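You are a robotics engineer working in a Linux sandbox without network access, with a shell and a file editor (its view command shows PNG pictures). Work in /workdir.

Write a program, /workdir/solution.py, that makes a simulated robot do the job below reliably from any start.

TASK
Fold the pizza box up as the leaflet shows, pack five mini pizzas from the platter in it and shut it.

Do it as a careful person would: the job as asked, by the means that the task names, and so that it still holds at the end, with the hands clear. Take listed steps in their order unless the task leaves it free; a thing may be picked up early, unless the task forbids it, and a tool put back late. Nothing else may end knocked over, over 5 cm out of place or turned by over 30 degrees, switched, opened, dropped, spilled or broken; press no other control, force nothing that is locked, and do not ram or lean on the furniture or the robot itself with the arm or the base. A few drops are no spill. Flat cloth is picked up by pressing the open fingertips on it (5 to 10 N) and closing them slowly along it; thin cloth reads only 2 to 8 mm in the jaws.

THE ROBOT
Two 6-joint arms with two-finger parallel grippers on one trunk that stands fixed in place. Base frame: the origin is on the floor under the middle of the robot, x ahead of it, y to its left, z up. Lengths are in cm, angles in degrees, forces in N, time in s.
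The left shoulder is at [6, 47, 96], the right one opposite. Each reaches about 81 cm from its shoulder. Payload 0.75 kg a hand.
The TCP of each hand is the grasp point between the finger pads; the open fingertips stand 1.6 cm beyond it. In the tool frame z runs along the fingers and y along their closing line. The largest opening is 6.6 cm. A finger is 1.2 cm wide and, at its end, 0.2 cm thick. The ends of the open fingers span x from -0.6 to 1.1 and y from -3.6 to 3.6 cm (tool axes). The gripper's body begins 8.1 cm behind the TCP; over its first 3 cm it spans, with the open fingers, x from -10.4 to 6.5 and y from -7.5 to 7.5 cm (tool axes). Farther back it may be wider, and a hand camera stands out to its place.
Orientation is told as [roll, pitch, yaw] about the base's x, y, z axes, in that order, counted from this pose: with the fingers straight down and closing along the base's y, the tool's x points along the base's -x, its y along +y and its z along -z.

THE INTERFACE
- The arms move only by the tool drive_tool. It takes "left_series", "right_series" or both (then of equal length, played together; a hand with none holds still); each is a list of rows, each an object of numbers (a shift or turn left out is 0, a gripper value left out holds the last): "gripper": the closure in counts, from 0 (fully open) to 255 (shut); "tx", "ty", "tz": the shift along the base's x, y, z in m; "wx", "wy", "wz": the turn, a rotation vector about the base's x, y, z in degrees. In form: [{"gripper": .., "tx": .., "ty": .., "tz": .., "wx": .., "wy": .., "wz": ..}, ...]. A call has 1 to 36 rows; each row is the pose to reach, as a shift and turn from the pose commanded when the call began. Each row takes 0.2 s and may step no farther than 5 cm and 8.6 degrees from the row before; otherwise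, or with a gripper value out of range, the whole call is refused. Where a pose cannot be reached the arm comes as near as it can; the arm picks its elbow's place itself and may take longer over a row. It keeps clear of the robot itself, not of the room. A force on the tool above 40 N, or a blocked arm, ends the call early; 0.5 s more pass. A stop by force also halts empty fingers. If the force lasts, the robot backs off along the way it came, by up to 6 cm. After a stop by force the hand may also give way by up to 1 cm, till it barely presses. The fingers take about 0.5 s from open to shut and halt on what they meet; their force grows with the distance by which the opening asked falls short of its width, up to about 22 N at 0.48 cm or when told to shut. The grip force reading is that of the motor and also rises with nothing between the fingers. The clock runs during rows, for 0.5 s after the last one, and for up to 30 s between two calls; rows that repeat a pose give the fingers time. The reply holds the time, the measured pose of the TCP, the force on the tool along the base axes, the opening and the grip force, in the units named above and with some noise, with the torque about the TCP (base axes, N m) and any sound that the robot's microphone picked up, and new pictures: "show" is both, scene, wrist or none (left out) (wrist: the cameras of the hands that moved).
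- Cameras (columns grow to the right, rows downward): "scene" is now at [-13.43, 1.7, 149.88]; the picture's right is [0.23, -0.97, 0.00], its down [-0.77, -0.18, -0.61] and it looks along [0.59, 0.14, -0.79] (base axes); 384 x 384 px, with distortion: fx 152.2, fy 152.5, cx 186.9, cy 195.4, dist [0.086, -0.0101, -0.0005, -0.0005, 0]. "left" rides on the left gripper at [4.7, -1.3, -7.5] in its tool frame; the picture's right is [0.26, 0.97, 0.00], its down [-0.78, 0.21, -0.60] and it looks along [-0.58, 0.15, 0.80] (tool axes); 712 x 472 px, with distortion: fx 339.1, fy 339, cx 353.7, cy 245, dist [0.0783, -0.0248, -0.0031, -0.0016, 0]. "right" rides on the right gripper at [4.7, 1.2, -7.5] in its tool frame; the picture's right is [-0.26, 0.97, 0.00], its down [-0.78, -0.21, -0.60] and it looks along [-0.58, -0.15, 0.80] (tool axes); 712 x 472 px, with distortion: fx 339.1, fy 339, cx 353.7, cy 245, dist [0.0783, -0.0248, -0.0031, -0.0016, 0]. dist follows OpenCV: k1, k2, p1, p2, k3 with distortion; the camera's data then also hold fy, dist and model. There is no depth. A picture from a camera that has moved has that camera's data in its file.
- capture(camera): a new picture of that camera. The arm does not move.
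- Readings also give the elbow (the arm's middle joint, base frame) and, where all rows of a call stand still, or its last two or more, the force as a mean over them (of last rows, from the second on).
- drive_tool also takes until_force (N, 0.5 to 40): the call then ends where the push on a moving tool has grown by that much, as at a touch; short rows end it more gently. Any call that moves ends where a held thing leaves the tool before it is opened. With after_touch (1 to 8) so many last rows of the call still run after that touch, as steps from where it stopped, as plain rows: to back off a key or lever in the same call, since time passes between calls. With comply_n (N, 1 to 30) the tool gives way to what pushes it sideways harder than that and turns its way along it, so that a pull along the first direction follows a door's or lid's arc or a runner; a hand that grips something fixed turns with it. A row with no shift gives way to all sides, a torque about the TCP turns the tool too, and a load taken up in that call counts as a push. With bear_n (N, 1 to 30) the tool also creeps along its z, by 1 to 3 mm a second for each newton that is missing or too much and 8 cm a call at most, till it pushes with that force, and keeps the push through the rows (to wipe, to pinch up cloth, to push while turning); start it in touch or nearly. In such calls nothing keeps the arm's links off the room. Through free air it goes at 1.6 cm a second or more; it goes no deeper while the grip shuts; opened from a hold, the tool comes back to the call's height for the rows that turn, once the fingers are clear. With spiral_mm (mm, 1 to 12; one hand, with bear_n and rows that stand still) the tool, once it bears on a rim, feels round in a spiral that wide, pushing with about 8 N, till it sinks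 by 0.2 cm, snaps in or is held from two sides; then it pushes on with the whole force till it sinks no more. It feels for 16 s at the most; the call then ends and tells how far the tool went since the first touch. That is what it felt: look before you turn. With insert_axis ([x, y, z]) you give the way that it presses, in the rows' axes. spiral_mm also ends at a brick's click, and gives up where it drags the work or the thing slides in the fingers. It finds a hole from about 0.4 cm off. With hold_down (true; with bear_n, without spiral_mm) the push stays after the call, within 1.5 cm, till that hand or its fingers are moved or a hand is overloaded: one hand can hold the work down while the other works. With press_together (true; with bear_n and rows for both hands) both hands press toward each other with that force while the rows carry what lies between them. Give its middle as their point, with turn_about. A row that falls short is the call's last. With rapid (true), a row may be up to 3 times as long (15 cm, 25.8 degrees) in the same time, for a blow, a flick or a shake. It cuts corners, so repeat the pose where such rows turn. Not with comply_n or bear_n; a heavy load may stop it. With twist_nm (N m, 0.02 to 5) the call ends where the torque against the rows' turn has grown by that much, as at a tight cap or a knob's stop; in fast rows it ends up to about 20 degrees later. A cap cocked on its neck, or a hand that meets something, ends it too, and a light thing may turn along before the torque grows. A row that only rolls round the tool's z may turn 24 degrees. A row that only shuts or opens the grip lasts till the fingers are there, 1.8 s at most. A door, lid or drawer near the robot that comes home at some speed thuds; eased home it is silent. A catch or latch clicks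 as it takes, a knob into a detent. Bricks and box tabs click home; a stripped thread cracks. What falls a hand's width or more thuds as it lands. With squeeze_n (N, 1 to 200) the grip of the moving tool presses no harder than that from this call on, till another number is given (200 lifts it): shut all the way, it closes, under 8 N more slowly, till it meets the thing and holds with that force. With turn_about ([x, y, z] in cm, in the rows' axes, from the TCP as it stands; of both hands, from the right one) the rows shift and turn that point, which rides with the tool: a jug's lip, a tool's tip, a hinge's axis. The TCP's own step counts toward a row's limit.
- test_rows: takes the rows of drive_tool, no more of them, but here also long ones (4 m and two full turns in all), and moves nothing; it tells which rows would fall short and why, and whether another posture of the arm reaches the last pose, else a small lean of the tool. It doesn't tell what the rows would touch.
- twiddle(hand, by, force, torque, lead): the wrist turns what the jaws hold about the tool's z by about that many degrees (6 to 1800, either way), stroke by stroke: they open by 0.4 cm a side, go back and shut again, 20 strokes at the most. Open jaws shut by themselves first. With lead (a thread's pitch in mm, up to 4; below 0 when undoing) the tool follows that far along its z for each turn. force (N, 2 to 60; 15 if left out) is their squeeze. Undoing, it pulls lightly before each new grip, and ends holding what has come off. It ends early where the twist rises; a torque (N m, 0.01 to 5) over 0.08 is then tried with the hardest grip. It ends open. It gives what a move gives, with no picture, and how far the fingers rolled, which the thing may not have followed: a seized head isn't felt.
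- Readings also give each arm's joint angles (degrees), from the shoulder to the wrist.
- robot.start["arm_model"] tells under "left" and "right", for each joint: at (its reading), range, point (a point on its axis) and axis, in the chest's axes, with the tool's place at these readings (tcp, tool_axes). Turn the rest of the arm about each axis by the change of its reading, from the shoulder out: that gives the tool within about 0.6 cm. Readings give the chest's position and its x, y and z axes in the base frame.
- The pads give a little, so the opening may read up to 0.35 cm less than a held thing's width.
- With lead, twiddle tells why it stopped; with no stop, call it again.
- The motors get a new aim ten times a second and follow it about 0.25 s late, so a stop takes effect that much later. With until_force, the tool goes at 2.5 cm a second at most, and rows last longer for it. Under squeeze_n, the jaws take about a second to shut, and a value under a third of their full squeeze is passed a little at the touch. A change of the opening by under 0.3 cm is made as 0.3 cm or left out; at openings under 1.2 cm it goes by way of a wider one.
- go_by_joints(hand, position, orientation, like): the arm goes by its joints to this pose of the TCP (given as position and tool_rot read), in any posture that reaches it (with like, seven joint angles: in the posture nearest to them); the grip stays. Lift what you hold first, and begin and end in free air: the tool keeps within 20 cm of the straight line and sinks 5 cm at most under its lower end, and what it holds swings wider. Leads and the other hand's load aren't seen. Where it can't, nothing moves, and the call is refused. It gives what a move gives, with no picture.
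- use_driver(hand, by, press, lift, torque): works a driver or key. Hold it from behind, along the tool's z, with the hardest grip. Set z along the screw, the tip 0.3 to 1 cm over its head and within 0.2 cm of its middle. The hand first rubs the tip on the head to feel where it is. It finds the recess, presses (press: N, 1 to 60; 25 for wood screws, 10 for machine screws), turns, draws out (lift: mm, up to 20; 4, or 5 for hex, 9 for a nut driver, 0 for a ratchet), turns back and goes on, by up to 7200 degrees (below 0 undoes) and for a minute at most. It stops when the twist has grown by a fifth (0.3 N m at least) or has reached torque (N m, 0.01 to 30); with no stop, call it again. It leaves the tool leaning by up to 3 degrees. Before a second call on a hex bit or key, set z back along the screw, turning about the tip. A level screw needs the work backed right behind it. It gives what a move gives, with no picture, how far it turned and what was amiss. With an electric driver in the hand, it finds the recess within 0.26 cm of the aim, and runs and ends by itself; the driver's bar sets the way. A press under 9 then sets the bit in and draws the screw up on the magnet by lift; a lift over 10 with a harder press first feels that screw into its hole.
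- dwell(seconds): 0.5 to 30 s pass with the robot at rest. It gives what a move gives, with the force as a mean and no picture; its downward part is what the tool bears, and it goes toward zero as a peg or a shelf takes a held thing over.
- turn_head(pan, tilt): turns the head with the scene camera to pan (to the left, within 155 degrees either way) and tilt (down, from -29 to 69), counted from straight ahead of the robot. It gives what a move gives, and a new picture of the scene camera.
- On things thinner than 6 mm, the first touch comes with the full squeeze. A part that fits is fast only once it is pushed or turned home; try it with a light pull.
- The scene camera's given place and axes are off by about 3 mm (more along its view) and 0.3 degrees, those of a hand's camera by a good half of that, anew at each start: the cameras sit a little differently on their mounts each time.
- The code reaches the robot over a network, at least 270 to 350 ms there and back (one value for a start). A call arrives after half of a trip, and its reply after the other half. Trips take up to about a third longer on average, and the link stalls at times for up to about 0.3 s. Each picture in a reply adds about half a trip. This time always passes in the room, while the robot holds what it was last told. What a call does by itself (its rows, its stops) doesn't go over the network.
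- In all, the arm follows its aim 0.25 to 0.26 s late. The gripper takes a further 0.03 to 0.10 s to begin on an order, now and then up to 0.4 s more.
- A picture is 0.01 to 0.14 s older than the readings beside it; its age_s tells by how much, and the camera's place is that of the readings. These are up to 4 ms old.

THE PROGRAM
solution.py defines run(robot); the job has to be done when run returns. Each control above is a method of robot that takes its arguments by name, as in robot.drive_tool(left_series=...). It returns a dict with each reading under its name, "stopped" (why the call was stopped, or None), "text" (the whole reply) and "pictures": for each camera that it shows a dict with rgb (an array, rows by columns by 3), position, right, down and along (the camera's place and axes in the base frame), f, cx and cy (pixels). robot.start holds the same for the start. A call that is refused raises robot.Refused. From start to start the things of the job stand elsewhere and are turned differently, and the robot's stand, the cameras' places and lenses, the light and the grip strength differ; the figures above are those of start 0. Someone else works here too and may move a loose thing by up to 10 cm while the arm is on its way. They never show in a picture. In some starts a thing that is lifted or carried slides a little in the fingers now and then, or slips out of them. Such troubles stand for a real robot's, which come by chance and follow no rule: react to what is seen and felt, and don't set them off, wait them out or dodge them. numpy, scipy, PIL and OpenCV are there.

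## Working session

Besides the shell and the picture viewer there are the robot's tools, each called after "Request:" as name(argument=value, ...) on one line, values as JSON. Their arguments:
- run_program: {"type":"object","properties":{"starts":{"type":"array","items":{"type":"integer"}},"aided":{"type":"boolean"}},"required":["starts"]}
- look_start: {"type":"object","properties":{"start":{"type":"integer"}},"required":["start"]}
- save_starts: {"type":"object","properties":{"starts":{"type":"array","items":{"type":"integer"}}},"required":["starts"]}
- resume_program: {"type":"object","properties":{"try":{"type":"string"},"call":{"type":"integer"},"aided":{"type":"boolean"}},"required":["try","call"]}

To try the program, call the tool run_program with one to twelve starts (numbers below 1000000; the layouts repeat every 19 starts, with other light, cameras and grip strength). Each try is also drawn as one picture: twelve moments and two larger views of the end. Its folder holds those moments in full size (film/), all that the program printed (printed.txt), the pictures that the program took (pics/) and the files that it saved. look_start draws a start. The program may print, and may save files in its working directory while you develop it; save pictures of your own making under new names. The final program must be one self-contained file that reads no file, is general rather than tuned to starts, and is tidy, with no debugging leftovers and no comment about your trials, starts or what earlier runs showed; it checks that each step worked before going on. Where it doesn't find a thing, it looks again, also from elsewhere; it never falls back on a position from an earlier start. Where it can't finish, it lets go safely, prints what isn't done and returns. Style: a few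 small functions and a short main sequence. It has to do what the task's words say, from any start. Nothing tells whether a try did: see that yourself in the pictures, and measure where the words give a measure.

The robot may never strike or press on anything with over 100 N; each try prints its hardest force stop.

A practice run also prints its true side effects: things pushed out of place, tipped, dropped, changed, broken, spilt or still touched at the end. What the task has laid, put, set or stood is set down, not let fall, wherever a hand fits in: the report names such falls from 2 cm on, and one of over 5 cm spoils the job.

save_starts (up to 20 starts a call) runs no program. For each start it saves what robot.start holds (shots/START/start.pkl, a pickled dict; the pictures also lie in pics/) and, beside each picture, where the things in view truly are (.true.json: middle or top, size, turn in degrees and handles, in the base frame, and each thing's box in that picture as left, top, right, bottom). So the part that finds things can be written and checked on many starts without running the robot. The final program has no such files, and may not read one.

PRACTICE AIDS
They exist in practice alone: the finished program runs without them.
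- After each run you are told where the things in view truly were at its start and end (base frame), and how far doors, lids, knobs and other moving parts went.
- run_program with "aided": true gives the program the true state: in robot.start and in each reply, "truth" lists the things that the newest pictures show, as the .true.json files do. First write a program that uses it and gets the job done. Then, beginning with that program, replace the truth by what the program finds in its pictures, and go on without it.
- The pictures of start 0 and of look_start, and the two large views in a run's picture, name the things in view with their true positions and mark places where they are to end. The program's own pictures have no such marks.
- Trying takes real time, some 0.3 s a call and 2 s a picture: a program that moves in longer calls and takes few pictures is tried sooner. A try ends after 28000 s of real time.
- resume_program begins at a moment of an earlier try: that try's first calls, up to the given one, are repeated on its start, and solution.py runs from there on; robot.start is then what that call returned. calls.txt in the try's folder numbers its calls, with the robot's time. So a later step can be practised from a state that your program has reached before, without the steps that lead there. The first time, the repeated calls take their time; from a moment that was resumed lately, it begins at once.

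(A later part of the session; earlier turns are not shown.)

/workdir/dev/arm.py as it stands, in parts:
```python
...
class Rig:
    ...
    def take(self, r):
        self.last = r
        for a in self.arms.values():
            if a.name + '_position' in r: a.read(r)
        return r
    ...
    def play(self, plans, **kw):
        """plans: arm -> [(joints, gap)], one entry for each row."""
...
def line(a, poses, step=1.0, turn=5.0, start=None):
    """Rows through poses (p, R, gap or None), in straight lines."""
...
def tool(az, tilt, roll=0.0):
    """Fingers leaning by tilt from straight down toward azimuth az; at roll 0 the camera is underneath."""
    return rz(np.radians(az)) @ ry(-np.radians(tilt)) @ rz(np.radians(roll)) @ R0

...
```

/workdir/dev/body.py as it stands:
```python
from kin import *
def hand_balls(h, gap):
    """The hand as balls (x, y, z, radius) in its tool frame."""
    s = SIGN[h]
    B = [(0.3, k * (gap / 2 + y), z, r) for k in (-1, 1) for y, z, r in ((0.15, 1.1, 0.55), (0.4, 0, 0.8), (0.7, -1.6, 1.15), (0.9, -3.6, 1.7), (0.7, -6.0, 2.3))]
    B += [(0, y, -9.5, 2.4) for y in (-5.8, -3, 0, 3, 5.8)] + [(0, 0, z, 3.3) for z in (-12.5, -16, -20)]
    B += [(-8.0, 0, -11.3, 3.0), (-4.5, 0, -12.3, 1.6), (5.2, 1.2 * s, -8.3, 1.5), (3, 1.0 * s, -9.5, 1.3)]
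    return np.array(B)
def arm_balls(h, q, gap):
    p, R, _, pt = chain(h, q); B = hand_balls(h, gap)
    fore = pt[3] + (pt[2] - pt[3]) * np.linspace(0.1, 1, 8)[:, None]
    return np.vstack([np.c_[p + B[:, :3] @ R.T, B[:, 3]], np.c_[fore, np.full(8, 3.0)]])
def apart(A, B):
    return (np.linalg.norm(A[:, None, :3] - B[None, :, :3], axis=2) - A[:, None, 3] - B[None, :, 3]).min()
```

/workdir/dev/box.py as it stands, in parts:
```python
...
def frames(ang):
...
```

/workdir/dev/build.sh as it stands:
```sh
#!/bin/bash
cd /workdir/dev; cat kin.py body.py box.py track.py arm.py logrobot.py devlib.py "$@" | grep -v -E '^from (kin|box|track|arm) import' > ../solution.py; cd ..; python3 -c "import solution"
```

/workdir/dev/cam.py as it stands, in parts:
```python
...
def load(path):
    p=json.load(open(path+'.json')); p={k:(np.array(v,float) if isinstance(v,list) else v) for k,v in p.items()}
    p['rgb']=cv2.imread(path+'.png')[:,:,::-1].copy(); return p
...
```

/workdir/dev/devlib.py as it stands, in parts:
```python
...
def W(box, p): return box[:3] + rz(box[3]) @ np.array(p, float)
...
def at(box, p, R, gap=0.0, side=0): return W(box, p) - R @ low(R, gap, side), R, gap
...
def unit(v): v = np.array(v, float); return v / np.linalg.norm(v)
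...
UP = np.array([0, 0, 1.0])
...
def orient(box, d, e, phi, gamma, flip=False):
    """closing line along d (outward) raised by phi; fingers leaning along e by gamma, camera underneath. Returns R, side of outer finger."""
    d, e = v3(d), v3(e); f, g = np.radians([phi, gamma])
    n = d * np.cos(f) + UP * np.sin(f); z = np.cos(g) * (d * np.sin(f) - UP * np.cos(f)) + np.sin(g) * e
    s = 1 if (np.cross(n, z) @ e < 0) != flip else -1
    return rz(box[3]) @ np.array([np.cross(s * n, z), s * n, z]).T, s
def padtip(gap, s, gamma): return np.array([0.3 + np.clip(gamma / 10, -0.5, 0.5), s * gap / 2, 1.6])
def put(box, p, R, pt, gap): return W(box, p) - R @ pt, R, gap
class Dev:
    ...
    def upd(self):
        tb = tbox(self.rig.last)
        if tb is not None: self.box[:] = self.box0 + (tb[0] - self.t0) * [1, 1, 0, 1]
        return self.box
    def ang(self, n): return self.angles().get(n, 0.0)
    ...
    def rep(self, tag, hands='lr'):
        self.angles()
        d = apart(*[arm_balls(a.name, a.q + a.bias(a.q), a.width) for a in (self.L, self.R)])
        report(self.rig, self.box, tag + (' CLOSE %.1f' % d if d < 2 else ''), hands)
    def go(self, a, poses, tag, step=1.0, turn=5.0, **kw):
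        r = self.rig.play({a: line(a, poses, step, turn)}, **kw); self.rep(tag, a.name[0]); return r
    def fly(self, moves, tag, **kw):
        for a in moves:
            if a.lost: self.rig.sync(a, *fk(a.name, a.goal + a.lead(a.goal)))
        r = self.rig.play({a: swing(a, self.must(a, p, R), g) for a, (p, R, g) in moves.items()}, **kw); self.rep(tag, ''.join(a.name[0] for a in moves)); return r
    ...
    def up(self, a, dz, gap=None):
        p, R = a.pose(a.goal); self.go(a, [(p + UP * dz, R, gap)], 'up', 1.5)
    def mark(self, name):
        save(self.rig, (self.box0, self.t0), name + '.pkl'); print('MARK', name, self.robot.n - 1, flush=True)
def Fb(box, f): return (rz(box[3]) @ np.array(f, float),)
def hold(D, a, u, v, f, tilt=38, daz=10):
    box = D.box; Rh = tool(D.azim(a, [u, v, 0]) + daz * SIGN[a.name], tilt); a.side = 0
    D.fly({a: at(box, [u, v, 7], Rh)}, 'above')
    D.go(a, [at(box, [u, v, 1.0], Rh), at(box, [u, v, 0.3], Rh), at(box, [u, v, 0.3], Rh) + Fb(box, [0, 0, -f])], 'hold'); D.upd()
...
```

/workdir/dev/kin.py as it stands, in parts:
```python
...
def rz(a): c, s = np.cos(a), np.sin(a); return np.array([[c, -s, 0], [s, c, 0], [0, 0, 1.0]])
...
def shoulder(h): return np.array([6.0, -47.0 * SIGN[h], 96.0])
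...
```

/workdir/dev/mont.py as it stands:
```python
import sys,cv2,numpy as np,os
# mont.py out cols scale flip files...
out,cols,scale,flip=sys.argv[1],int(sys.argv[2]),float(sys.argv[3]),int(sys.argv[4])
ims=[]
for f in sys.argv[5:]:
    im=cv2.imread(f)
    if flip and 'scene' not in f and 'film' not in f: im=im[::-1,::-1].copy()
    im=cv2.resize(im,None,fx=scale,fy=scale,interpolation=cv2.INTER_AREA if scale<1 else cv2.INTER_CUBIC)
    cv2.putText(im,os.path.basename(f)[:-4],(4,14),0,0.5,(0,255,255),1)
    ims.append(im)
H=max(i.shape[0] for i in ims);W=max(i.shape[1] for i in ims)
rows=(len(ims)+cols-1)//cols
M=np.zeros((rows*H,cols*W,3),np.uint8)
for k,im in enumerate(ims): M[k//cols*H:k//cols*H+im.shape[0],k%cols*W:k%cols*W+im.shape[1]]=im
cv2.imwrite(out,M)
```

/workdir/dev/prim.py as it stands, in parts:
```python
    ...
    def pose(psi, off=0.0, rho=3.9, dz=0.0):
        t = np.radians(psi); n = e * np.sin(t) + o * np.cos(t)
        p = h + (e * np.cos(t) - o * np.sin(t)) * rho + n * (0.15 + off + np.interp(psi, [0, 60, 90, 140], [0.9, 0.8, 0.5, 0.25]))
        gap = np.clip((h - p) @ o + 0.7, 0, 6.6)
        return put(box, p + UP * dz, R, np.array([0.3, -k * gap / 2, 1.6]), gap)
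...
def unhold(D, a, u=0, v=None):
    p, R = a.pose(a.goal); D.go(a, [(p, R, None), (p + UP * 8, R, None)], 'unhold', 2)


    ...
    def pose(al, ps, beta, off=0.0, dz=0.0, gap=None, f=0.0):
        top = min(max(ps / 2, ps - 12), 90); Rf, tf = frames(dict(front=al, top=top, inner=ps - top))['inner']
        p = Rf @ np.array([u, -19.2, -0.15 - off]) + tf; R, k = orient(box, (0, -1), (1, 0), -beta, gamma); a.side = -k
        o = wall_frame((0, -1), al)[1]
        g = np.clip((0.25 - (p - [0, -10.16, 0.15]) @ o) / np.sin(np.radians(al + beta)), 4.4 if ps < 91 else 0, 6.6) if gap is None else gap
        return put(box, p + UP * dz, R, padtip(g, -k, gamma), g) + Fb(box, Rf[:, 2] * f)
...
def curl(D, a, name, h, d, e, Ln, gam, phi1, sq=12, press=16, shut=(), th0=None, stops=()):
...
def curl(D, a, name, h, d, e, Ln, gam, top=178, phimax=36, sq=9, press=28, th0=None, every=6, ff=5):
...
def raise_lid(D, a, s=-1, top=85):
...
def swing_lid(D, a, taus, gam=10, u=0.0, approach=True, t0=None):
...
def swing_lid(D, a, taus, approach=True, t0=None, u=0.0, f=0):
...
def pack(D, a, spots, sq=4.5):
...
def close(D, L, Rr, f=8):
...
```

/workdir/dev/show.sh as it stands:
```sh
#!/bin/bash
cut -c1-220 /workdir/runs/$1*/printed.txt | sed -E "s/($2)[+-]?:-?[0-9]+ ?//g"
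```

```bash
cd /workdir; cat shots/12/pics/000_scene.true.json | python3 -c "
import json,sys
d=json.load(sys.stdin)
for t in (d if isinstance(d,list) else d.get('things',d)): print(t)
" | cut -c1-400
```

```text
{'name': 'pizza box', 'centre': [40.1, 6.6, 74.1], 'size': [19.3, 20.3, 0.3], 'yaw': -1.0, 'tilt': 0, 'foot_top_z': [74.0, 74.3], 'box': [146, 170, 181, 198]}
{'name': 'mini pizza', 'centre': [35.9, -25.5, 76.0], 'size': [5.4, 5.3, 1.6], 'yaw': -84.0, 'tilt': 0, 'foot_top_z': [75.2, 76.8], 'box': [210, 177, 219, 186]}
{'name': 'pizza box inside', 'top': [40.1, 6.8, 74.3], 'size': [16.6, 16.6], 'yaw': -1.0}
{'name': 'mini pizza', 'centre': [43.7, -29.0, 76.0], 'size': [5.4, 5.3, 1.6], 'yaw': 136.0, 'tilt': 0, 'foot_top_z': [75.2, 76.8], 'box': [213, 167, 222, 175]}
{'name': 'mini pizza', 'centre': [28.6, -31.5, 76.0], 'size': [5.4, 5.3, 1.6], 'yaw': -14.0, 'tilt': 0, 'foot_top_z': [75.2, 76.8], 'box': [223, 186, 232, 195]}
{'name': 'mini pizza', 'centre': [44.2, -38.4, 76.0], 'size': [5.4, 5.3, 1.6], 'yaw': 66.0, 'tilt': 0, 'foot_top_z': [75.2, 76.8], 'box': [227, 165, 235, 173]}
{'name': 'mini pizza', 'centre': [36.4, -35.0, 76.0], 'size': [5.4, 5.3, 1.6], 'yaw': -154.0, 'tilt': 0, 'foot_top_z': [75.2, 76.8], 'box': [225, 175, 234, 183]}
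{'name': 'pizza box left front ear', 'centre': [27.9, -5.9, 74.1], 'handles': [[28.8, -8.2, 74.1]], 'moves': 'turns', 'axis': [-1.0, 0.02, 0.0], 'pivot': [27.9, -3.0, 74.1], 'now': -0.0, 'shut_open': [90.0, 0.0], 'box': [180, 194, 191, 201]}
{'name': 'pizza box left side', 'centre': [28.1, 6.8, 74.1], 'moves': 'turns', 'axis': [0.02, 1.0, 0.0], 'pivot': [30.5, 6.8, 74.1], 'now': 0.0, 'shut_open': [90.0, 0.0], 'box': [147, 195, 181, 205]}
{'name': 'pizza box front wall', 'centre': [39.9, -6.0, 74.1], 'moves': 'turns', 'axis': [-1.0, 0.02, 0.0], 'pivot': [40.0, -3.6, 74.1], 'now': -0.0, 'shut_open': [90.0, 0.0], 'box': [178, 169, 188, 195]}
{'name': 'pizza box wall top', 'centre': [39.9, -8.7, 74.1], 'moves': 'turns', 'axis': [-1.0, 0.02, 0.0], 'pivot': [39.9, -8.4, 74.1], 'now': -0.0, 'shut_open': [90.0, 0.0], 'box': [186, 176, 190, 194]}
{'name': 'pizza box inner wall', 'centre': [39.9, -11.4, 74.1], 'handles': [[39.8, -13.0, 74.1]], 'moves': 'turns', 'axis': [-1.0, 0.02, 0.0], 'pivot': [39.9, -9.0, 74.1], 'now': 0.0, 'shut_open': [90.0, 0.0], 'box': [187, 169, 197, 193]}
{'name': 'pizza box left back ear', 'centre': [28.3, 19.3, 74.1], 'handles': [[29.3, 21.3, 74.1]], 'moves': 'turns', 'axis': [1.0, -0.02, 0.0], 'pivot': [28.2, 16.6, 74.1], 'now': 0.0, 'shut_open': [90.0, 0.0], 'box': [137, 198, 147, 206]}
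{'name': 'pizza box right front ear', 'centre': [52.0, -6.3, 74.1], 'handles': [[51.5, -8.6, 74.1]], 'moves': 'turns', 'axis': [-1.0, 0.02, 0.0], 'pivot': [52.1, -3.4, 74.1], 'now': -0.0, 'shut_open': [90.0, 0.0]}
{'name': 'pizza box back wall', 'centre': [40.3, 19.2, 74.1], 'moves': 'turns', 'axis': [1.0, -0.02, 0.0], 'pivot': [40.3, 16.8, 74.1], 'now': -0.0, 'shut_open': [90.0, 0.0], 'box': [138, 173, 147, 199]}
{'name': 'pizza box right side', 'centre': [52.2, 6.4, 74.1], 'moves': 'turns', 'axis': [-0.02, -1.0, 0.0], 'pivot': [49.8, 6.5, 74.1], 'now': 0.0, 'shut_open': [90.0, 0.0], 'box': [148, 166, 177, 173]}
```

```bash
cd /workdir; ls -t tmp | head -80; ls runs/003_start12/pics runs/002_start1/pics runs/004_start12/pics| head -60; python3 - <<'E'
import json
d=json.load(open('shots/12/pics/000_scene.true.json'))
for t in (d if isinstance(d,list) else d.get('things',d))[16:]: print(t)
E
```

```text
a.png
an2.pkl
all.png
runs/002_start1/pics:
000_left.json
000_left.png
000_right.json
000_right.png
000_scene.json
000_scene.png

runs/003_start12/pics:
000_left.json
000_left.png
000_right.json
000_right.png
000_scene.json
000_scene.png
002_left.json
002_left.png
004_left.json
004_left.png
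007_left.json
007_left.png
009_left.json
009_left.png
012_left.json
012_left.png
013_scene.json
013_scene.png

runs/004_start12/pics:
000_left.json
000_left.png
000_right.json
000_right.png
000_scene.json
000_scene.png
002_left.json
002_left.png
004_left.json
004_left.png
008_left.json
008_left.png
010_left.json
010_left.png
014_left.json
014_left.png
016_left.json
016_left.png
019_left.json
019_left.png
021_right.json
021_right.png
023_right.json
023_right.png
026_right.json
026_right.png
028_right.json
028_right.png
031_right.json
031_right.png
032_right.json
```

```bash
cd /workdir; python3 dev/mont.py tmp/a.png 3 0.6 0 runs/004_start12/pics/0{02,04,08,10,14,16}_left.png; ls pics
```

```text
(no output)
```

View /workdir/tmp/a.png

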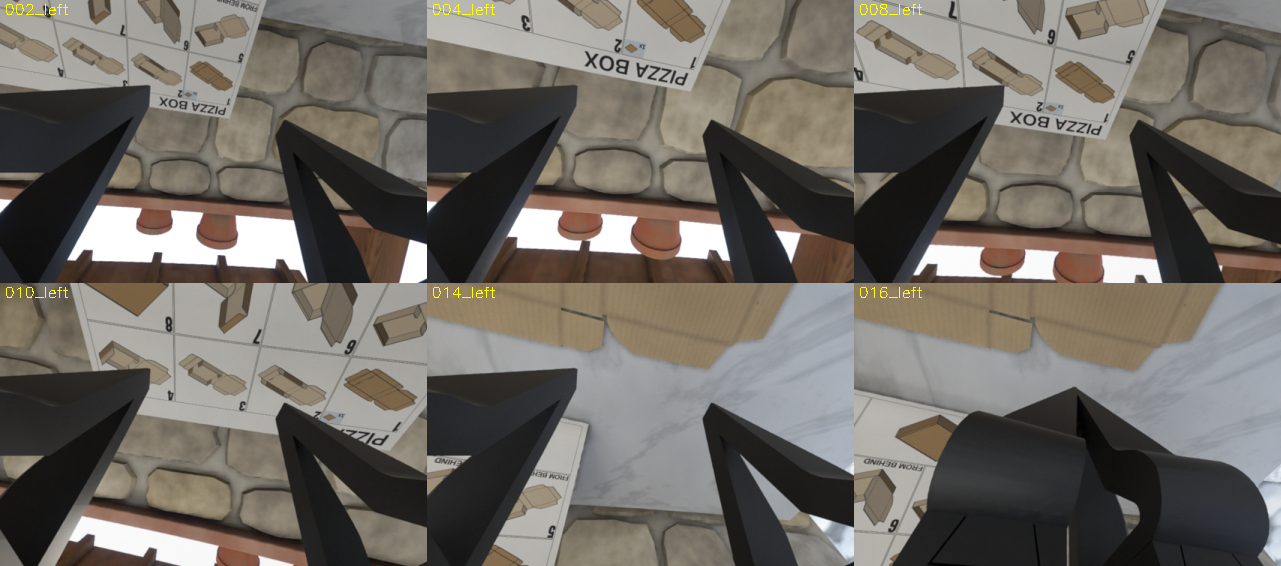

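```bash
cd /workdir; python3 - <<'E'
import cv2,numpy as np
a=cv2.imread('runs/004_start12/pics/010_left.png')[::-1,::-1][330:472,100:620]
b=cv2.imread('runs/004_start12/pics/016_left.png')[::-1,::-1][0:260,452:712]
c=cv2.imread('runs/004_start12/pics/019_left.png')[::-1,::-1]
a=cv2.resize(a,None,fx=2.4,fy=2.4,interpolation=cv2.INTER_CUBIC); b=cv2.resize(b,None,fx=1.8,fy=1.8,interpolation=cv2.INTER_CUBIC)
o=np.zeros((a.shape[0]+472,a.shape[1],3),np.uint8); o[:a.shape[0]]=a; o[a.shape[0]:a.shape[0]+b.shape[0],:b.shape[1]]=b; o[a.shape[0]:,500:1212]=c
cv2.imwrite('tmp/a.png',o)
E
```

```text
(no output)
```

View /workdir/tmp/a.png

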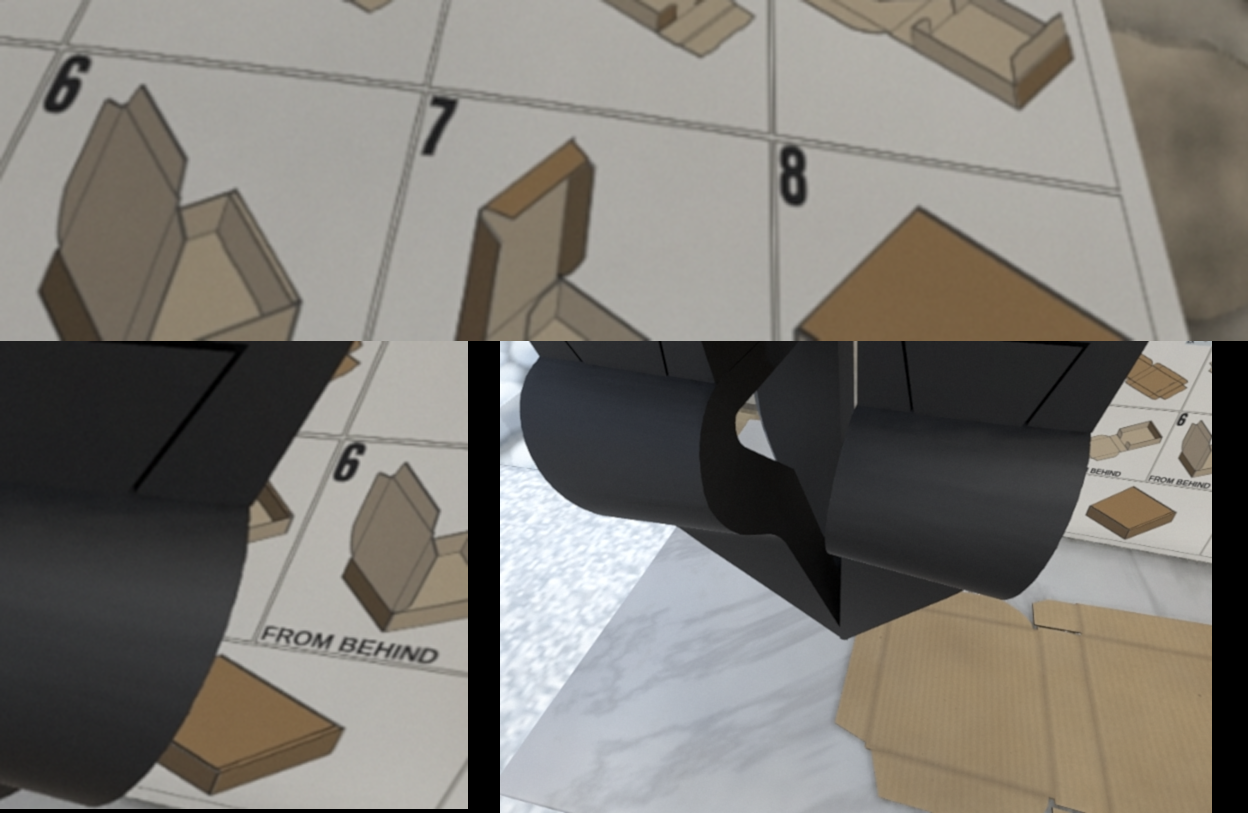

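```bash
cd /workdir/dev; cat > exp23.py <<'E'
def run(robot):
    D = Dev(robot, 1500, '/workdir/runs/032_start12/raised.pkl'); L, Rr, box = D.L, D.R, D.box
    D.known.update({'back': 21, 'lid': 0})
    close(D, L, Rr)
E
./build.sh prim.py exp23.py
```

```text
(no output)
```

Request:
resume_program(try="032_start12", call=201, aided=true)

```text
start 12: the program crashed; ended at 570 s after 13 calls; force stops 0; side effects: pizza box lid is still touched; picture: runs/033_start12/film.png
truly, at the start (base frame, cm): pizza box middle [40.1, 6.6, 74.1], turned -1.0 degrees; mini pizza middle [35.9, -25.5, 76.0], turned -84.0 degrees; pizza box inside top [40.1, 6.8, 74.3], turned -1.0 degrees; mini pizza middle [43.7, -29.0, 76.0], turned 136.0 degrees; mini pizza middle [28.6, -31.5, 76.0], turned -14.0 degrees; mini pizza middle [44.2, -38.4, 76.0], turned 66.0 degrees; mini pizza middle [36.4, -35.0, 76.0], turned -154.0 degrees; pizza box left front ear middle [27.9, -5.9, 74.1], turned to -0.0 degrees (shut 90.0, open 0.0); pizza box left side middle [28.1, 6.8, 74.1], turned to 0.0 degrees (shut 90.0, open 0.0); pizza box front wall middle [39.9, -6.0, 74.1], turned to -0.0 degrees (shut 90.0, open 0.0); pizza box wall top middle [39.9, -8.7, 74.1], turned to -0.0 degrees (shut 90.0, open 0.0); pizza box inner wall middle [39.9, -11.4, 74.1], turned to 0.0 degrees (shut 90.0, open 0.0); pizza box left back ear middle [28.3, 19.3, 74.1], turned to 0.0 degrees (shut 90.0, open 0.0); pizza box right front ear middle [52.0, -6.3, 74.1], turned to -0.0 degrees (shut 90.0, open 0.0); pizza box back wall middle [40.3, 19.2, 74.1], turned to -0.0 degrees (shut 90.0, open 0.0); pizza box right side middle [52.2, 6.4, 74.1], turned to 0.0 degrees (shut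 90.0, open 0.0)
truly, at the end (base frame, cm): pizza box middle [45.2, -10.2, 74.1], turned -5.0 degrees; mini pizza middle [35.9, -25.5, 76.0], turned -84.0 degrees; pizza box inside top [45.2, -10.0, 74.3], turned -5.0 degrees; mini pizza middle [43.7, -29.0, 76.0], turned 136.0 degrees; mini pizza middle [28.6, -31.5, 76.0], turned -14.0 degrees; mini pizza middle [44.2, -38.4, 76.0], turned 66.0 degrees; mini pizza middle [36.4, -35.0, 76.0], turned -154.0 degrees; pizza box lid middle [45.5, -6.7, 86.0], turned to 42.2 degrees (shut 90.0, open 0.0); pizza box wall top middle [44.3, -20.0, 79.0], turned to 80.2 degrees (shut 90.0, open 0.0); pizza box lid flap middle [44.8, -14.8, 91.9], turned to 82.9 degrees (shut 90.0, open 0.0); pizza box inner wall middle [44.4, -19.6, 76.7], turned to 98.8 degrees (shut 90.0, open 0.0); pizza box front wall middle [44.3, -20.3, 76.6], turned to 89.5 degrees (shut 90.0, open 0.0); pizza box left front ear middle [37.7, -19.4, 76.5], turned to 89.6 degrees (shut 90.0, open 0.0); pizza box left lid wing middle [35.4, -7.3, 85.1], turned to 64.1 degrees (shut 90.0, open 0.0); pizza box right lid wing middle [55.1, -9.0, 85.0], turned to 71.3 degrees (shut 90.0, open 0.0); pizza box back wall middle [46.0, -0.1, 76.6], turned to 90.7 degrees (shut 90.0, open 0.0)
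truly, parts that move: pizza box left front ear turns from 90 (shut) to 0 (open) degrees: -0 at the start, -0 to 90.1 on the way, 89.6 at the end; pizza box left side turns from 90 (shut) to 0 (open) degrees: 0 at the start, 0 to 91.5 on the way, 90.8 at the end; pizza box front wall turns from 90 (shut) to 0 (open) degrees: -0 at the start, -0 to 90.6 on the way, 89.5 at the end; pizza box wall top turns from 90 (shut) to 0 (open) degrees: -0 at the start, -0 to 80.3 on the way, 80.2 at the end; pizza box inner wall turns from 90 (shut) to 0 (open) degrees: 0 at the start, 0 to 98.8 on the way, 98.8 at the end; pizza box left back ear turns from 90 (shut) to 0 (open) degrees: 0 at the start, 0 to 172 on the way, 89.2 at the end; pizza box right front ear turns from 90 (shut) to 0 (open) degrees: -0 at the start, -0 to -0 on the way, -0 at the end; pizza box back wall turns from 90 (shut) to 0 (open) degrees: -0 at the start, -0 to 90.7 on the way, 90.7 at the end
p:80 wing+:71 wing-:67
5 swing 70 | l [ 0.01 18.9  20.38] e[ 0.21  0.17 -0.05] F[-4  3  0] w0.0/17| box [ 0.  -0.5  0.1] -2 t0 fear-:90 flap:83 front:90 inner:99 lid:6 side-:91 top:80 wing+:71 wing-:67
6 swing 100 | l [-0.2   8.69 20.69] e[-0.    0.15 -0.03] F[-5  4  0] w0.0/17| box [ 0.  -0.5  0.2] -2 t0 fear-:90 flap:83 front:90 inner:99 lid:8 side-:91 top:80 wing+:71 wing-:67
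7 swing 115 | l [ 0.13  4.58 19.24] e[ 0.25  0.28 -0.05] F[-5  6  1] w0.0/16| box [ 0.  -0.5  0.2] -2 t0 fear-:90 flap:83 front:90 inner:99 lid:23 side-:91 top:80 wing+:71 wing-:67
8 swing 130 | l [ 0.13  0.73 17.04] e[ 0.18  0.2  -0.15] F[-6  5  1] w0.0/17| box [ 0.  -0.5  0.2] -2 t0 fear-:90 flap:83 front:90 inner:99 lid:39 side-:91 top:80 wing+:71 wing-:67
9 swing 140 | l [ 0.46 -1.78 17.17] e[ 0.46 -0.11  1.77] F[-10  14  16] w0.0/16| box [ 0.2 -0.5  1.1] -2 t6 fear-:90 flap:83 front:91 inner:99 lid:42 side+:89 top:80 wing+:71 wing-:66
10 unhold | r [  0.   -14.75   6.32] e[ 0.07 -0.01 -0.01] F[ 6  4 -4] w0.0/17| box [ 0.2 -5.5  0.1] -6 t0 fear-:90 flap:83 front:90 inner:99 lid:34 side+:89 top:80 wing+:71 wing-:65
MARK half 10
11 swing 150 | l [ 0.79 -3.23 14.42] e[0.79 0.07 1.29] F[-7  9  9] w0.0/17| box [ 0.6 -5.4  0.1] -1 t0 fear-:90 flap:83 front:90 inner:99 lid:42 side-:91 top:80 wing+:71 wing-:65
12 swing 158 | l [ 1.47 -4.36 14.23] e[ 1.47 -0.06  3.09] F[-8 11 18] w0.0/16| box [ 1.4 -6.6  0.1] 0 t0 fear-:90 flap:83 front:90 inner:99 lid:42 side-:91 top:80 wing+:71 wing-:64
13 tuck | r [ 0.01 -9.52  8.92] e[ 0.02 -0.08 -0.01] F[-5 -3  2] w0.0/17| box [-0.  -0.6  0.1] -1 t0 back:91 fear-:90 flap:83 front:90 inner:99 lid:42 top:80 wing+:71 wing-:64
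Traceback (most recent call last):
  File "solution.py", line 767, in run
    close(D, L, Rr)
    ~~~~~^^^^^^^^^^
  File "solution.py", line 758, in close
    D.rig.play({L: line(L, [p], 0.4), Rr: line(Rr, [tip(-8.7, z)], 0.4)}); D.rep('both %d' % tau)
                   ~~~~^^^^^^^^^^^^^
  File "solution.py", line 323, in line
    if not inlim(q) or np.abs(q - was).max() > 0.5: raise Trouble('%s hand cannot reach %s' % (a.name, np.round(p)))
                                                    ^^^^^^^^^^^^^^^^^^^^^^^^^^^^^^^^^^^^^^^^^^^^^^^^^^^^^^^^^^^^^^^^
<run_path>.Trouble: left hand cannot reach [ 45. -14.  85.]
```

```bash
cd /workdir
cat dev/exp21.py; cut -c1-260 runs/031_start12/printed.txt; dev/show.sh 032 'fear|front|top|inner' | head -70
```

```text
def run(robot):
    D = Dev(robot, 1500, '/workdir/runs/030_start12/half.pkl'); L, Rr, box = D.L, D.R, D.box
    swing_lid(D, L, (145, 180), approach=False, t0=125)
    swing_lid(D, L, (180,), approach=False, t0=180, f=8)
    for _ in range(2): D.rig.take(D.robot.dwell(seconds=30)); D.rep('dwell')
    D.up(L, 2); D.up(L, 8)
    D.fly({L: at(box, [0, 14, 25], tool(-60, 25), 6.6)}, 'away', show='both')
    D.rig.take(D.robot.dwell(seconds=10)); D.rep('dwell')
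1 swing 145 | l [ 0.27 -2.47 14.36] e[0.27 0.06 0.05] F[-5  6  1] w0.0/17| box [ 0.  -1.2  0.1] -1 t0 flap:98 front:90 inner:99 lid:52 side+:89 top:80 wing+:95 wing-:91
2 swing 180 | l [ 0.26 -5.77  5.21] e[0.26 0.11 0.06] F[-4  6  4] w0.0/17| box [ 0.  -1.3  0.1] -1 t0 flap:98 front:90 inner:99 lid:89 side+:89 side-:92 top:80 wing+:95 wing-:91
3 swing 180 | l [-0.   -5.56  4.52] e[-0.    0.32 -0.63] F[ 4 -4  6] w0.0/17| box [-0.2 -1.1  0.1] -1 t0 flap:98 front:90 inner:99 lid:92 side+:89 side-:92 top:80 wing+:95 wing-:91
4 dwell | l [ 0.01 -5.5   4.51] e[ 0.01  0.38 -0.64] F[ 1 -1  7] w0.0/17| r [ -3.38 -21.54   8.46] e[-0.04 -0.03  0.36] F[ 0  1 -1] w6.6/0| box [-0.2 -1.1  0.1] -1 t0 flap:99 front:90 inner:99 lid:92 side+:89 side-:91 top:80 wing+:95 wing-:91
5 dwell | l [-0.   -5.49  4.49] e[-0.    0.39 -0.66] F[ 2 -1  6] w0.0/16| r [ -3.34 -21.54   8.57] e[-0.01 -0.03  0.47] F[0 0 0] w6.6/0| box [-0.2 -1.1  0.1] -1 t0 flap:101 front:90 inner:99 lid:92 side+:89 side-:91 top:80 wing+:95 wing-:91
6 up | l [ 0.28 -5.93  7.31] e[ 0.28 -0.05  0.16] F[ 2  0 -4] w0.0/17| box [-0.2 -1.1  0.1] -1 t0 flap:98 front:90 inner:99 lid:85 side+:89 side-:91 top:80 wing+:95 wing-:91
7 up | l [ 0.04 -5.69 15.26] e[0.04 0.19 0.11] F[ 0 -1 -3] w0.0/17| box [-0.2 -1.1  0.1] -1 t0 flap:98 front:90 inner:99 lid:65 side-:91 top:80 wing+:95 wing-:91
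8 away | l [-0.01 14.26 24.96] e[-0.01  0.26 -0.04] F[ 6 -5 -1] w6.5/0| box [-0.2 -1.1  0.1] -1 t0 back:82 bear+:89 flap:98 front:90 inner:99 lid:63 side-:91 top:80 wing+:95 wing-:91
9 dwell | l [-0.1  14.42 25.  ] e[-0.11  0.42 -0.  ] F[ 4 -3 -1] w6.5/0| r [ -3.34 -21.54   8.61] e[-0.01 -0.03  0.51] F[1 0 0] w6.6/0| box [-0.2 -1.1  0.1] -1 t0 back:82 bear+:89 flap:98 front:90 inner:99 lid:63 side-:91 top:80 wing+:95 wing-:91
1 above | r [-0.04 -3.94  7.1 ] e[-0.04  0.06  0.1 ] F[-5 -6  1] w0.0/18| box [-0.  -0.5  0.1] -1 t0 bear+:74 bear-:84 side+:89 side-:92 
2 hold | r [-0.08 -4.17  0.51] e[-0.08 -0.17  0.21] F[-1 -3 21] w0.0/17| box [ 0.1 -0.5  0.1] -1 t0 bear+:74 bear-:84 side+:89 side-:92 
3 above | l [ 6.16 13.05  7.72] e[-0.16 -0.06 -0.03] F[-7  4  1] w4.0/0| box [-0.  -0.5  0.1] -1 t0 bear+:74 side+:89 side-:92 wing+:19
4 down | l [ 6.22 12.94  2.64] e[-0.1  -0.17 -0.11] F[ 1 -1  2] w4.0/0| box [-0.1 -0.4  0.1] -1 t0 bear+:74 side+:89 side-:92 wing+:19
5 ear 178 | l [8.93 6.68 2.55] e[-0.08  0.27 -0.14] F[-13   9   2] w1.3/1| box [-0.1 -0.4  0.1] -1 t0 bear+:172 bear-:84 side+:89 side-:92 
6 back | l [ 5.79 11.93  7.82] e[-0.07  0.02  0.06] F[ 1 -1 -4] w4.4/0| box [-0.1 -0.4  0.1] -1 t0 bear+:91 bear-:84 side+:89 side-:92 
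7 above | l [-5.63 12.28  7.68] e[ 0.12 -0.18  0.01] F[ 6 -5 -3] w4.4/0| box [-0.  -0.5  0.1] -1 t0 bear+:91 bear-:84 side+:89 side-:92 
8 down | l [-5.72 12.29  2.71] e[ 0.04 -0.17  0.05] F[ 1 -1  2] w4.4/0| box [-0.  -0.5  0.1] -1 t0 bear-:84 side+:89 side-:92 wing-:32
9 ear 178 | l [-8.64  6.75  2.75] e[0.27 0.31 0.01] F[ 3 -3 -3] w1.2/0| box [-0.  -0.5  0.1] -1 t0 bear+:91 bear-:172 side+:89 side-:92 
10 back | l [-5.7  11.89  7.74] e[ 0.   -0.04  0.08] F[ 0 -1 -5] w4.5/0| box [-0.  -0.5  0.1] -1 t0 bear+:91 bear-:87 side+:89 side-:91 
11 unhold | r [-0.08 -4.11  8.48] e[ 0.02 -0.    0.18] F[ 1  0 -4] w0.0/18| box [-0.  -0.5  0.2] -1 t0 bear-:87 side+:89 side-:91 wing-:32
12 away | l [ 2.29 28.54 12.13] e[-0.07  0.06  0.13] F[ 8 -2 -2] w6.6/0| r [ -0.08 -15.25  14.02] e[-0.08 -0.25  0.02] F[ 6  4 -2] w6.6/0| box [-0.  -0.5  0.2] -1 t0 bear-:87 flap:32 wing+:19 win
   plan a 2.4 off 1.2 phi0 -2 r None end 79
13 above | l [13.58 26.11  6.92] e[ 0.03  0.11 -0.08] F[-10   5   0] w6.6/0| box [-0.  -0.5  0.2] -1 t0 bear+:91 flap:32 side+:89 wing+:19
14 down | l [13.51 26.02 -0.07] e[-0.05  0.03 -0.07] F[ 4 -1 22] w6.6/0| box [-0.  -0.5  0.2] -1 t0 bear+:91 flap:32 wing+:19 wing-:32
15 squeeze | l [13.19 26.01 -0.08] e[ 0.1   0.01 -0.1 ] F[14 -5 24] w6.2/7| box [-0.  -0.5  0.2] -1 t0 bear+:91 flap:32 wing+:19 wing-:32
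16 curl th79 phi34 g4.8 | l [10.53 25.99  2.76] e[-0.24 -0.01 -0.24] F[ 1 -1 29] w4.5/4| box [-0.  -0.5  0.2] -1 t0 bear+:91 flap:32 wing+:84 wing-:32
17 open | l [12.3  25.95  8.17] e[-0.07 -0.05  0.1 ] F[ 2 -2 -6] w6.5/0| box [-0.3 -0.6  0.2] 0 t0 bear+:91 flap:32 wing+:41 wing-:32
   rest wing+ 40.9
MARK ears 17
   plan a 3.1 off 2.1 phi0 2 r 1.6794382718091525 end 126
18 above | l [12.81 25.91  7.6 ] e[-0.   -0.08  0.11] F[-8  4  1] w6.5/0| box [-0.1 -0.5  0.2] -1 t0 bear+:91 flap:32 wing+:41 wing-:32
19 down | l [12.56 25.93  0.32] e[-0.21 -0.07 -0.17] F[-1  1 23] w6.4/0| box [-0.1 -0.5  0.2] -1 t0 bear+:91 flap:32 wing+:41 wing-:32
20 squeeze | l [11.98 25.9   0.26] e[-0.29 -0.1  -0.22] F[11 -3 25] w5.8/3| box [-0.1 -0.5  0.2] -1 t0 bear+:91 flap:32 wing+:45 wing-:32
21 curl th126 phi31 g2.6 | l [ 7.67 25.92  1.33] e[-0.53 -0.08 -0.24] F[-1  2 24] w2.1/0| box [-0.1 -0.5  0.2] -1 t0 bear+:91 flap:32 wing+:141 wing-:32
22 open | l [11.88 26.01  7.75] e[-0.03  0.01 -0.02] F[ 0  0 -5] w6.6/0| box [-0.2 -0.6  0.1] -1 t0 bear+:91 flap:32 wing+:72 wing-:32
   rest wing+ 71.5
   plan a 2.6 off 2.2 phi0 -2 r 1.522334608445069 end 147
23 above | l [ 0.08 38.35  6.97] e[ 0.08 -0.07 -0.03] F[ 6 -1 -3] w6.6/0| box [-0.1 -0.5  0.1] -1 t0 flap:32 side+:89 side-:91 wing+:72 wing-:32
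24 down | l [-0.2  38.41 -0.01] e[-0.2  -0.02 -0.02] F[ 0 -1 23] w6.6/0| box [-0.1 -0.5  0.1] -1 t0 flap:32 side+:89 side-:91 wing+:72 wing-:32
25 squeeze | l [-0.27 37.96  0.  ] e[-0.27  0.12 -0.02] F[ 0  5 25] w6.0/0| box [-0.1 -0.3  0.2] -1 t0 flap:32 side-:91 wing+:71 wing-:32
26 curl th147 phi30 g1.6 | l [-0.17 32.91  0.95] e[-0.17 -0.11 -0.17] F[ 2  3 27] w1.2/5| box [-0.1 -0.3  0.2] -1 t0 bear+:91 flap:155 wing+:71 wing-:32
27 open | l [-0.09 37.37  7.71] e[-0.09 -0.13  0.01] F[ 1  0 -5] w6.5/0| box [ 0.1 -0.8  0.1] -1 t0 flap:83 side+:89 side-:91 wing+:71 wing-:32
   rest flap 83.0
   plan a 2.7 off 2.1 phi0 -2 r 1.6032463177632692 end 127
28 above | l [-13.12  25.88   7.07] e[ 0.04 -0.12  0.07] F[ 6 -3 -3] w6.5/0| box [-0.1 -0.5  0.1] -1 t0 bear-:87 flap:83 wing+:71 wing-:32
29 down | l [-13.25  25.91   0.01] e[-0.08 -0.09  0.01] F[ 3 -2 22] w6.5/0| box [-0.1 -0.5  0.2] -1 t0 bear-:87 flap:83 wing+:71 wing-:32
30 squeeze | l [-12.52  26.01   0.04] e[-0.04  0.01  0.01] F[-3 -3 18] w5.8/4| box [-0.2 -0.5  0.2] -1 t0 bear-:87 flap:83 wing+:71 wing-:32
31 curl th127 phi33 g2.2 | l [-8.28 25.89  1.35] e[-0.01 -0.11 -0.18] F[ 0 -2 24] w1.9/0| box [-0.2 -0.5  0.2] -1 t0 bear-:87 flap:83 wing+:71 wing-:132
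32 open | l [-12.14  26.08   7.86] e[-0.08  0.08 -0.13] F[ 1  0 -4] w6.5/0| box [ 0.3 -0.6  0.2] -1 t0 bear-:87 flap:83 wing+:71 wing-:67
   rest wing- 67.1
33 above | r [-0.22 -4.08  7.11] e[-0.21 -0.08  0.11] F[-5 -6  1] w0.0/17| box [ 0.3 -0.6  0.2] -1 t0 bear-:87 flap:83 side+:89 side-:91 wing-:67
34 hold | r [-0.1  -4.08  0.5 ] e[-0.1  -0.08  0.2 ] F[-2 -2 18] w0.0/16| box [ 0.3 -0.6  0.1] -1 t0 bear-:87 flap:83 side+:89 side-:91 wing-:67
35 above | l [-9.12 26.86  7.69] e[ 0.03 -0.14 -0.06] F[ 6 -2 -3] w3.5/0| box [-0.1 -0.5  0.1] -1 t0 bear-:87 flap:83 side+:89 side-:91 wing-:67
36 grip | l [-9.05 26.9   1.73] e[ 0.1  -0.1  -0.02] F[ 1 -1  4] w0.2/10| box [-0.1 -0.5  0.1] -2 t0 bear-:87 flap:83 side+:89 side-:91 wing-:88
37 raise 30 | l [-9.07 23.26  9.58] e[ 0.07  0.07 -0.26] F[ 1 -1 -7] w0.2/9| box [-0.1 -0.5  0.1] -2 t0 bear-:87 flap:83 lid:6 side+:89 side-:91 wing-:88
38 raise 60 | l [-9.07 16.57 14.89] e[ 0.08  0.19 -0.23] F[-4  6 -4] w0.2/10| box [-0.1 -0.5  0.1] -2 t0 bear-:88 flap:83 lid:6 side+:89 side-:91 wing-:89
39 raise 85 | l [-9.07  9.47 16.18] e[ 0.08  0.2  -0.18] F[-6 11 -2] w0.2/9| box [-0.1 -0.5  0.1] -2 t0 back:80 flap:83 lid:6 side+:89 side-:91 wing-:90
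40 ease | l [-9.03 21.6  11.73] e[ 0.11 -0.17  0.24] F[ 6 -5 -1] w0.2/9| box [-0.1 -0.5  0.1] -2 t0 bear-:89 flap:83 lid:4 side+:89 side-:91 wing-:88
41 let go | l [-9.18 16.72 17.42] e[-0.03 -0.04 -0.07] F[-4  6 -1] w3.0/0| box [-0.1 -0.5  0.1] -2 t0 back:21 bear+:91 bear-:89 side+:89 side-:91 wing-:67
42 unhold | r [-0.45 -3.74  8.49] e[-0.05  0.16  0.19] F[ 0  1 -4] w0.0/17| box [-0.1 -0.4  0.1] -1 t0 bear+:91 bear-:89 lid:-2 side+:89 side-:91 wing-:67
43 away | l [-0.13 26.02 25.97] e[-0.13  0.02 -0.03] F[ 6 -3  1] w6.6/0| r [ 0.13 -7.91 16.25] e[0.13 0.09 0.25] F[ 1  1 -4] w6.6/0| box [-0.1 -0.4  0.1] -1 t0 flap:83 lid:-2 side+:89 side-:91 
MARK raised 43
45 above | r [ -8.3  -26.83  10.62] e[0.01 0.09 0.12] F[ 5  2 -3] w6.6/0| box [-0.1 -0.5  0.1] -1 t0 flap:83 lid:-2 wing+:71 wing-:67
46 down | r [ -8.28 -26.96   1.49] e[ 0.04 -0.03 -0.01] F[-1  0  2] w6.6/0| box [-0.1 -0.5  0.1] -1 t0 flap:83 lid:-2 wing+:71 wing-:67
47 grip | r [ -8.27 -27.01   1.4 ] e[ 0.05 -0.08 -0.1 ] F[1 0 4] w4.8/4| box [-0.1 -0.5  0.1] -1 t0 flap:83 lid:-2 wing+:71 wing-:67
48 lift | r [ -8.27 -26.98  10.42] e[ 0.04 -0.05 -0.08] F[-1  1 -4] w4.6/3| box [-0.1 -0.5  0.1] -1 t0 flap:83 lid:-2 wing+:71 wing-:67
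Traceback (most recent call last):
  File "solution.py", line 777, in run
    pack(D, Rr, [(4.2, 4.8, 27), (-4.2, 4.8, 22), (0, 0, 20), (4.2, -4.6, 15), (-4.2, -4.6, 10)]); D.mark('packed')
    ~~~~^^^^^^^^^^^^^^^^^^^^^^^^^^^^^^^^^^^^^^^^^^^^^^^^^^^^^^^^^^^^^^^^^^^^^^^^^^^^^^^^^^^^^^^^^
  File "solution.py", line 742, in pack
    D.fly({a: (p + UP * 9, R, 0.0)}, 'carry')
    ~~~~~^^^^^^^^^^^^^^^^^^^^^^^^^^^^^^^^^^^^
  File "solution.py", line 490, in fly
    r = self.rig.play({a: swing(a, self.must(a, p, R), g) for a, (p, R, g) in moves.items()}, **kw); self.rep(tag, ''.join(a.name[0] for a in moves)); return r
```

```bash
cd /workdir/dev; cat >> prim.py <<'E'
def drag(D, a, uv, goal, tilt=20, f=12, daz=0):
    box = D.upd().copy(); goal = np.array([goal[0], goal[1], box[2], np.radians(goal[2])]); a.side = 0
    az = (np.degrees(np.arctan2(*(W(box, [*uv, 0]) - shoulder(a.name))[1::-1]) - box[3] + np.arctan2(*(W(goal, [*uv, 0]) - shoulder(a.name))[1::-1]) - goal[3])) / 2 + daz
    P = lambda b, z: at(b, [*uv, z], tool(az + np.degrees(b[3]), tilt), 6.6)
    D.fly({a: P(box, 8)}, 'above')
    D.go(a, [P(box, 1), P(box, 0.3), P(box, 0.3) + ([0, 0, -f],)], 'press')
    d = unit((goal - box)[:3])
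    D.go(a, [P(box + (goal - box) * s, 0.3) + (d * 0.3 * f * (s < 1) - UP * f,) for s in np.linspace(0, 1, 9)[1:]] + [P(goal, 0.3) + (-UP * f,)] * 2, 'drag', 1.2)
    D.go(a, [P(goal, 0.3), P(goal, 1), P(goal, 9)], 'up', 2); print('goal', goal, 'is', D.upd())
def close(D, L, Rr, b=2.5):
    box = D.upd(); Rh = tool(np.degrees(box[3]) + 85, 42, 0); Rr.side = 0
    D.fly({Rr: at(box, [0, -9.9, 10], Rh)}, 'above')
    D.go(Rr, [at(box, [0, -9.9, 5.8], Rh), at(box, [0, -9.9, 5.1], Rh), at(box, [0, -9.9, 5.1], Rh) + Fb(box, [0, 0, -10])], 'hold')
    swing_lid(D, L, (70, 100, 130))
    D.go(Rr, [at(box, [0, -9.9, 5.8], Rh), at(box, [0, -18, 7], Rh), at(box, [0, -20, 12], Rh)], 'unhold', 2); D.upd()
    swing_lid(D, L, (158,), approach=False, t0=130); D.upd(); D.mark('half')
def tuck_flap(D, L, Rr, b=2.5, a=2.8, tau0=158):
    box = D.upd(); th0 = D.ang('flap')
    def V(tau, th, off=0.0, f=0.0, a=a):
        F = frames(dict(back=88, lid=tau - 88, flap=th))
        A = F['lid'][0] @ np.array([0, 34.3 - a, -0.15 - off]) + F['lid'][1]; B = F['flap'][0] @ np.array([0, 34.3 + b, -0.15 - off]) + F['flap'][1]
        d = A - B; g = np.linalg.norm(d); R, k = orient(box, (0, 1), (1, 0), np.degrees(np.arctan2(d[2], d[1])), 3); Rr.side = -k
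        return put(box, B, R, padtip(g, -k, 3), g) + Fb(box, [0, f, 0])
    p = V(tau0, th0, 0.5)
    D.fly({Rr: (p[0] - p[1][:, 2] * 5, p[1], p[2])}, 'before')
    D.go(Rr, [p, V(tau0, th0, 0), V(tau0 + 1, th0, 0)], 'take')
    R = tool(np.degrees(box[3]) - 80, 8); S = lambda v, z, f=0: put(box, [0, v, z], R, np.array([0.8, 0, 1.6]), 0.0) + Fb(box, [0, -f, 0])
    p, Rl = L.pose(L.goal); D.go(L, [(p + rz(box[3]) @ np.array([0, 3, 3.]), Rl, 0.0)], 'off', 1.5); D.upd()
    D.fly({L: S(15, 10)[:3]}, 'behind'); D.go(L, [S(12, 3.6), S(10.3, 3.6)], 'stop', show='both')
    for tau, th, f in ((160, 75, 2), (161, 88, 4), (162, 100, 6), (166, 102, 6), (170, 102, 6), (172, 100, 5)):
        D.rig.play({Rr: line(Rr, [V(tau, th, f=f)] * 2, 0.3, 2), L: line(L, [S(10.3, 3.6, f)] * 2, 0.3)}); D.rep('tuck %d %d' % (tau, th))
    D.rig.take(D.robot.capture(camera='right'))
    p = V(172, 75); D.rig.play({Rr: line(Rr, [p, p], 0.3, 2), L: line(L, [S(10.3, 3.6)] * 2, 0.3)}); D.rep('ease')
    D.go(Rr, [(p[0] + rz(box[3]) @ np.array([0, -3, 5]), p[1], p[2])], 'off', 1.5); D.upd()
    Rh = tool(np.degrees(box[3]) + 70, 30, 0); Rr.side = 0
    D.fly({Rr: at(box, [0, -7, 12], Rh)}, 'above')
    D.go(Rr, [at(box, [0, -7, 5.1], Rh), at(box, [0, -7, 5.1], Rh) + Fb(box, [0, 0, -5])], 'press', 0.5)
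    D.up(Rr, 8); D.go(L, [S(13, 4), S(14, 12)], 'away', 1.5)
    for _ in range(2): D.rig.take(D.robot.dwell(seconds=20)); D.rig.take(D.robot.capture(camera='scene')); D.rep('dwell', '')
E
cat > exp24.py <<'E'
def run(robot):
    D = Dev(robot, 2000, '/workdir/runs/032_start12/ears.pkl'); L, Rr, box = D.L, D.R, D.box
    D.known.update({'wing+': 41, 'wing-': 32, 'flap': 32, 'side+': 89, 'side-': 91})
    for _ in range(2): curl(D, L, 'wing+', (9.2, 26), (1, 0), (0, -1), 3.95, -15, every=30)
    curl(D, L, 'flap', (0, 34.3), (0, 1), (1, 0), 4.1, 5, top=105, every=30)
    for _ in range(2): curl(D, L, 'wing-', (-9.2, 26), (-1, 0), (0, -1), 3.95, 5, every=30)
    hold(D, Rr, 0, -4, 15, 25)
    raise_lid(D, L); unhold(D, Rr)
    D.fly({L: at(box, [0, 26, 26], tool(-45, 15), 6.6)}, 'away'); D.upd()
    drag(D, Rr, (0, -2), (38, 0, 0))
    D.fly({Rr: at(box, [0, -8, 16], tool(70, 15), 6.6)}, 'away', show='both'); D.upd(); D.mark('raised')
    pack(D, Rr, [(4.2, 4.8, 27), (-4.2, 4.8, 22), (0, 0, 20), (4.2, -4.6, 15), (-4.2, -4.6, 10)]); D.mark('packed')
    D.known.update({'back': 21, 'lid': 0})
    close(D, L, Rr); tuck_flap(D, L, Rr)
E
./build.sh prim.py exp24.py
```

```text
(no output)
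```

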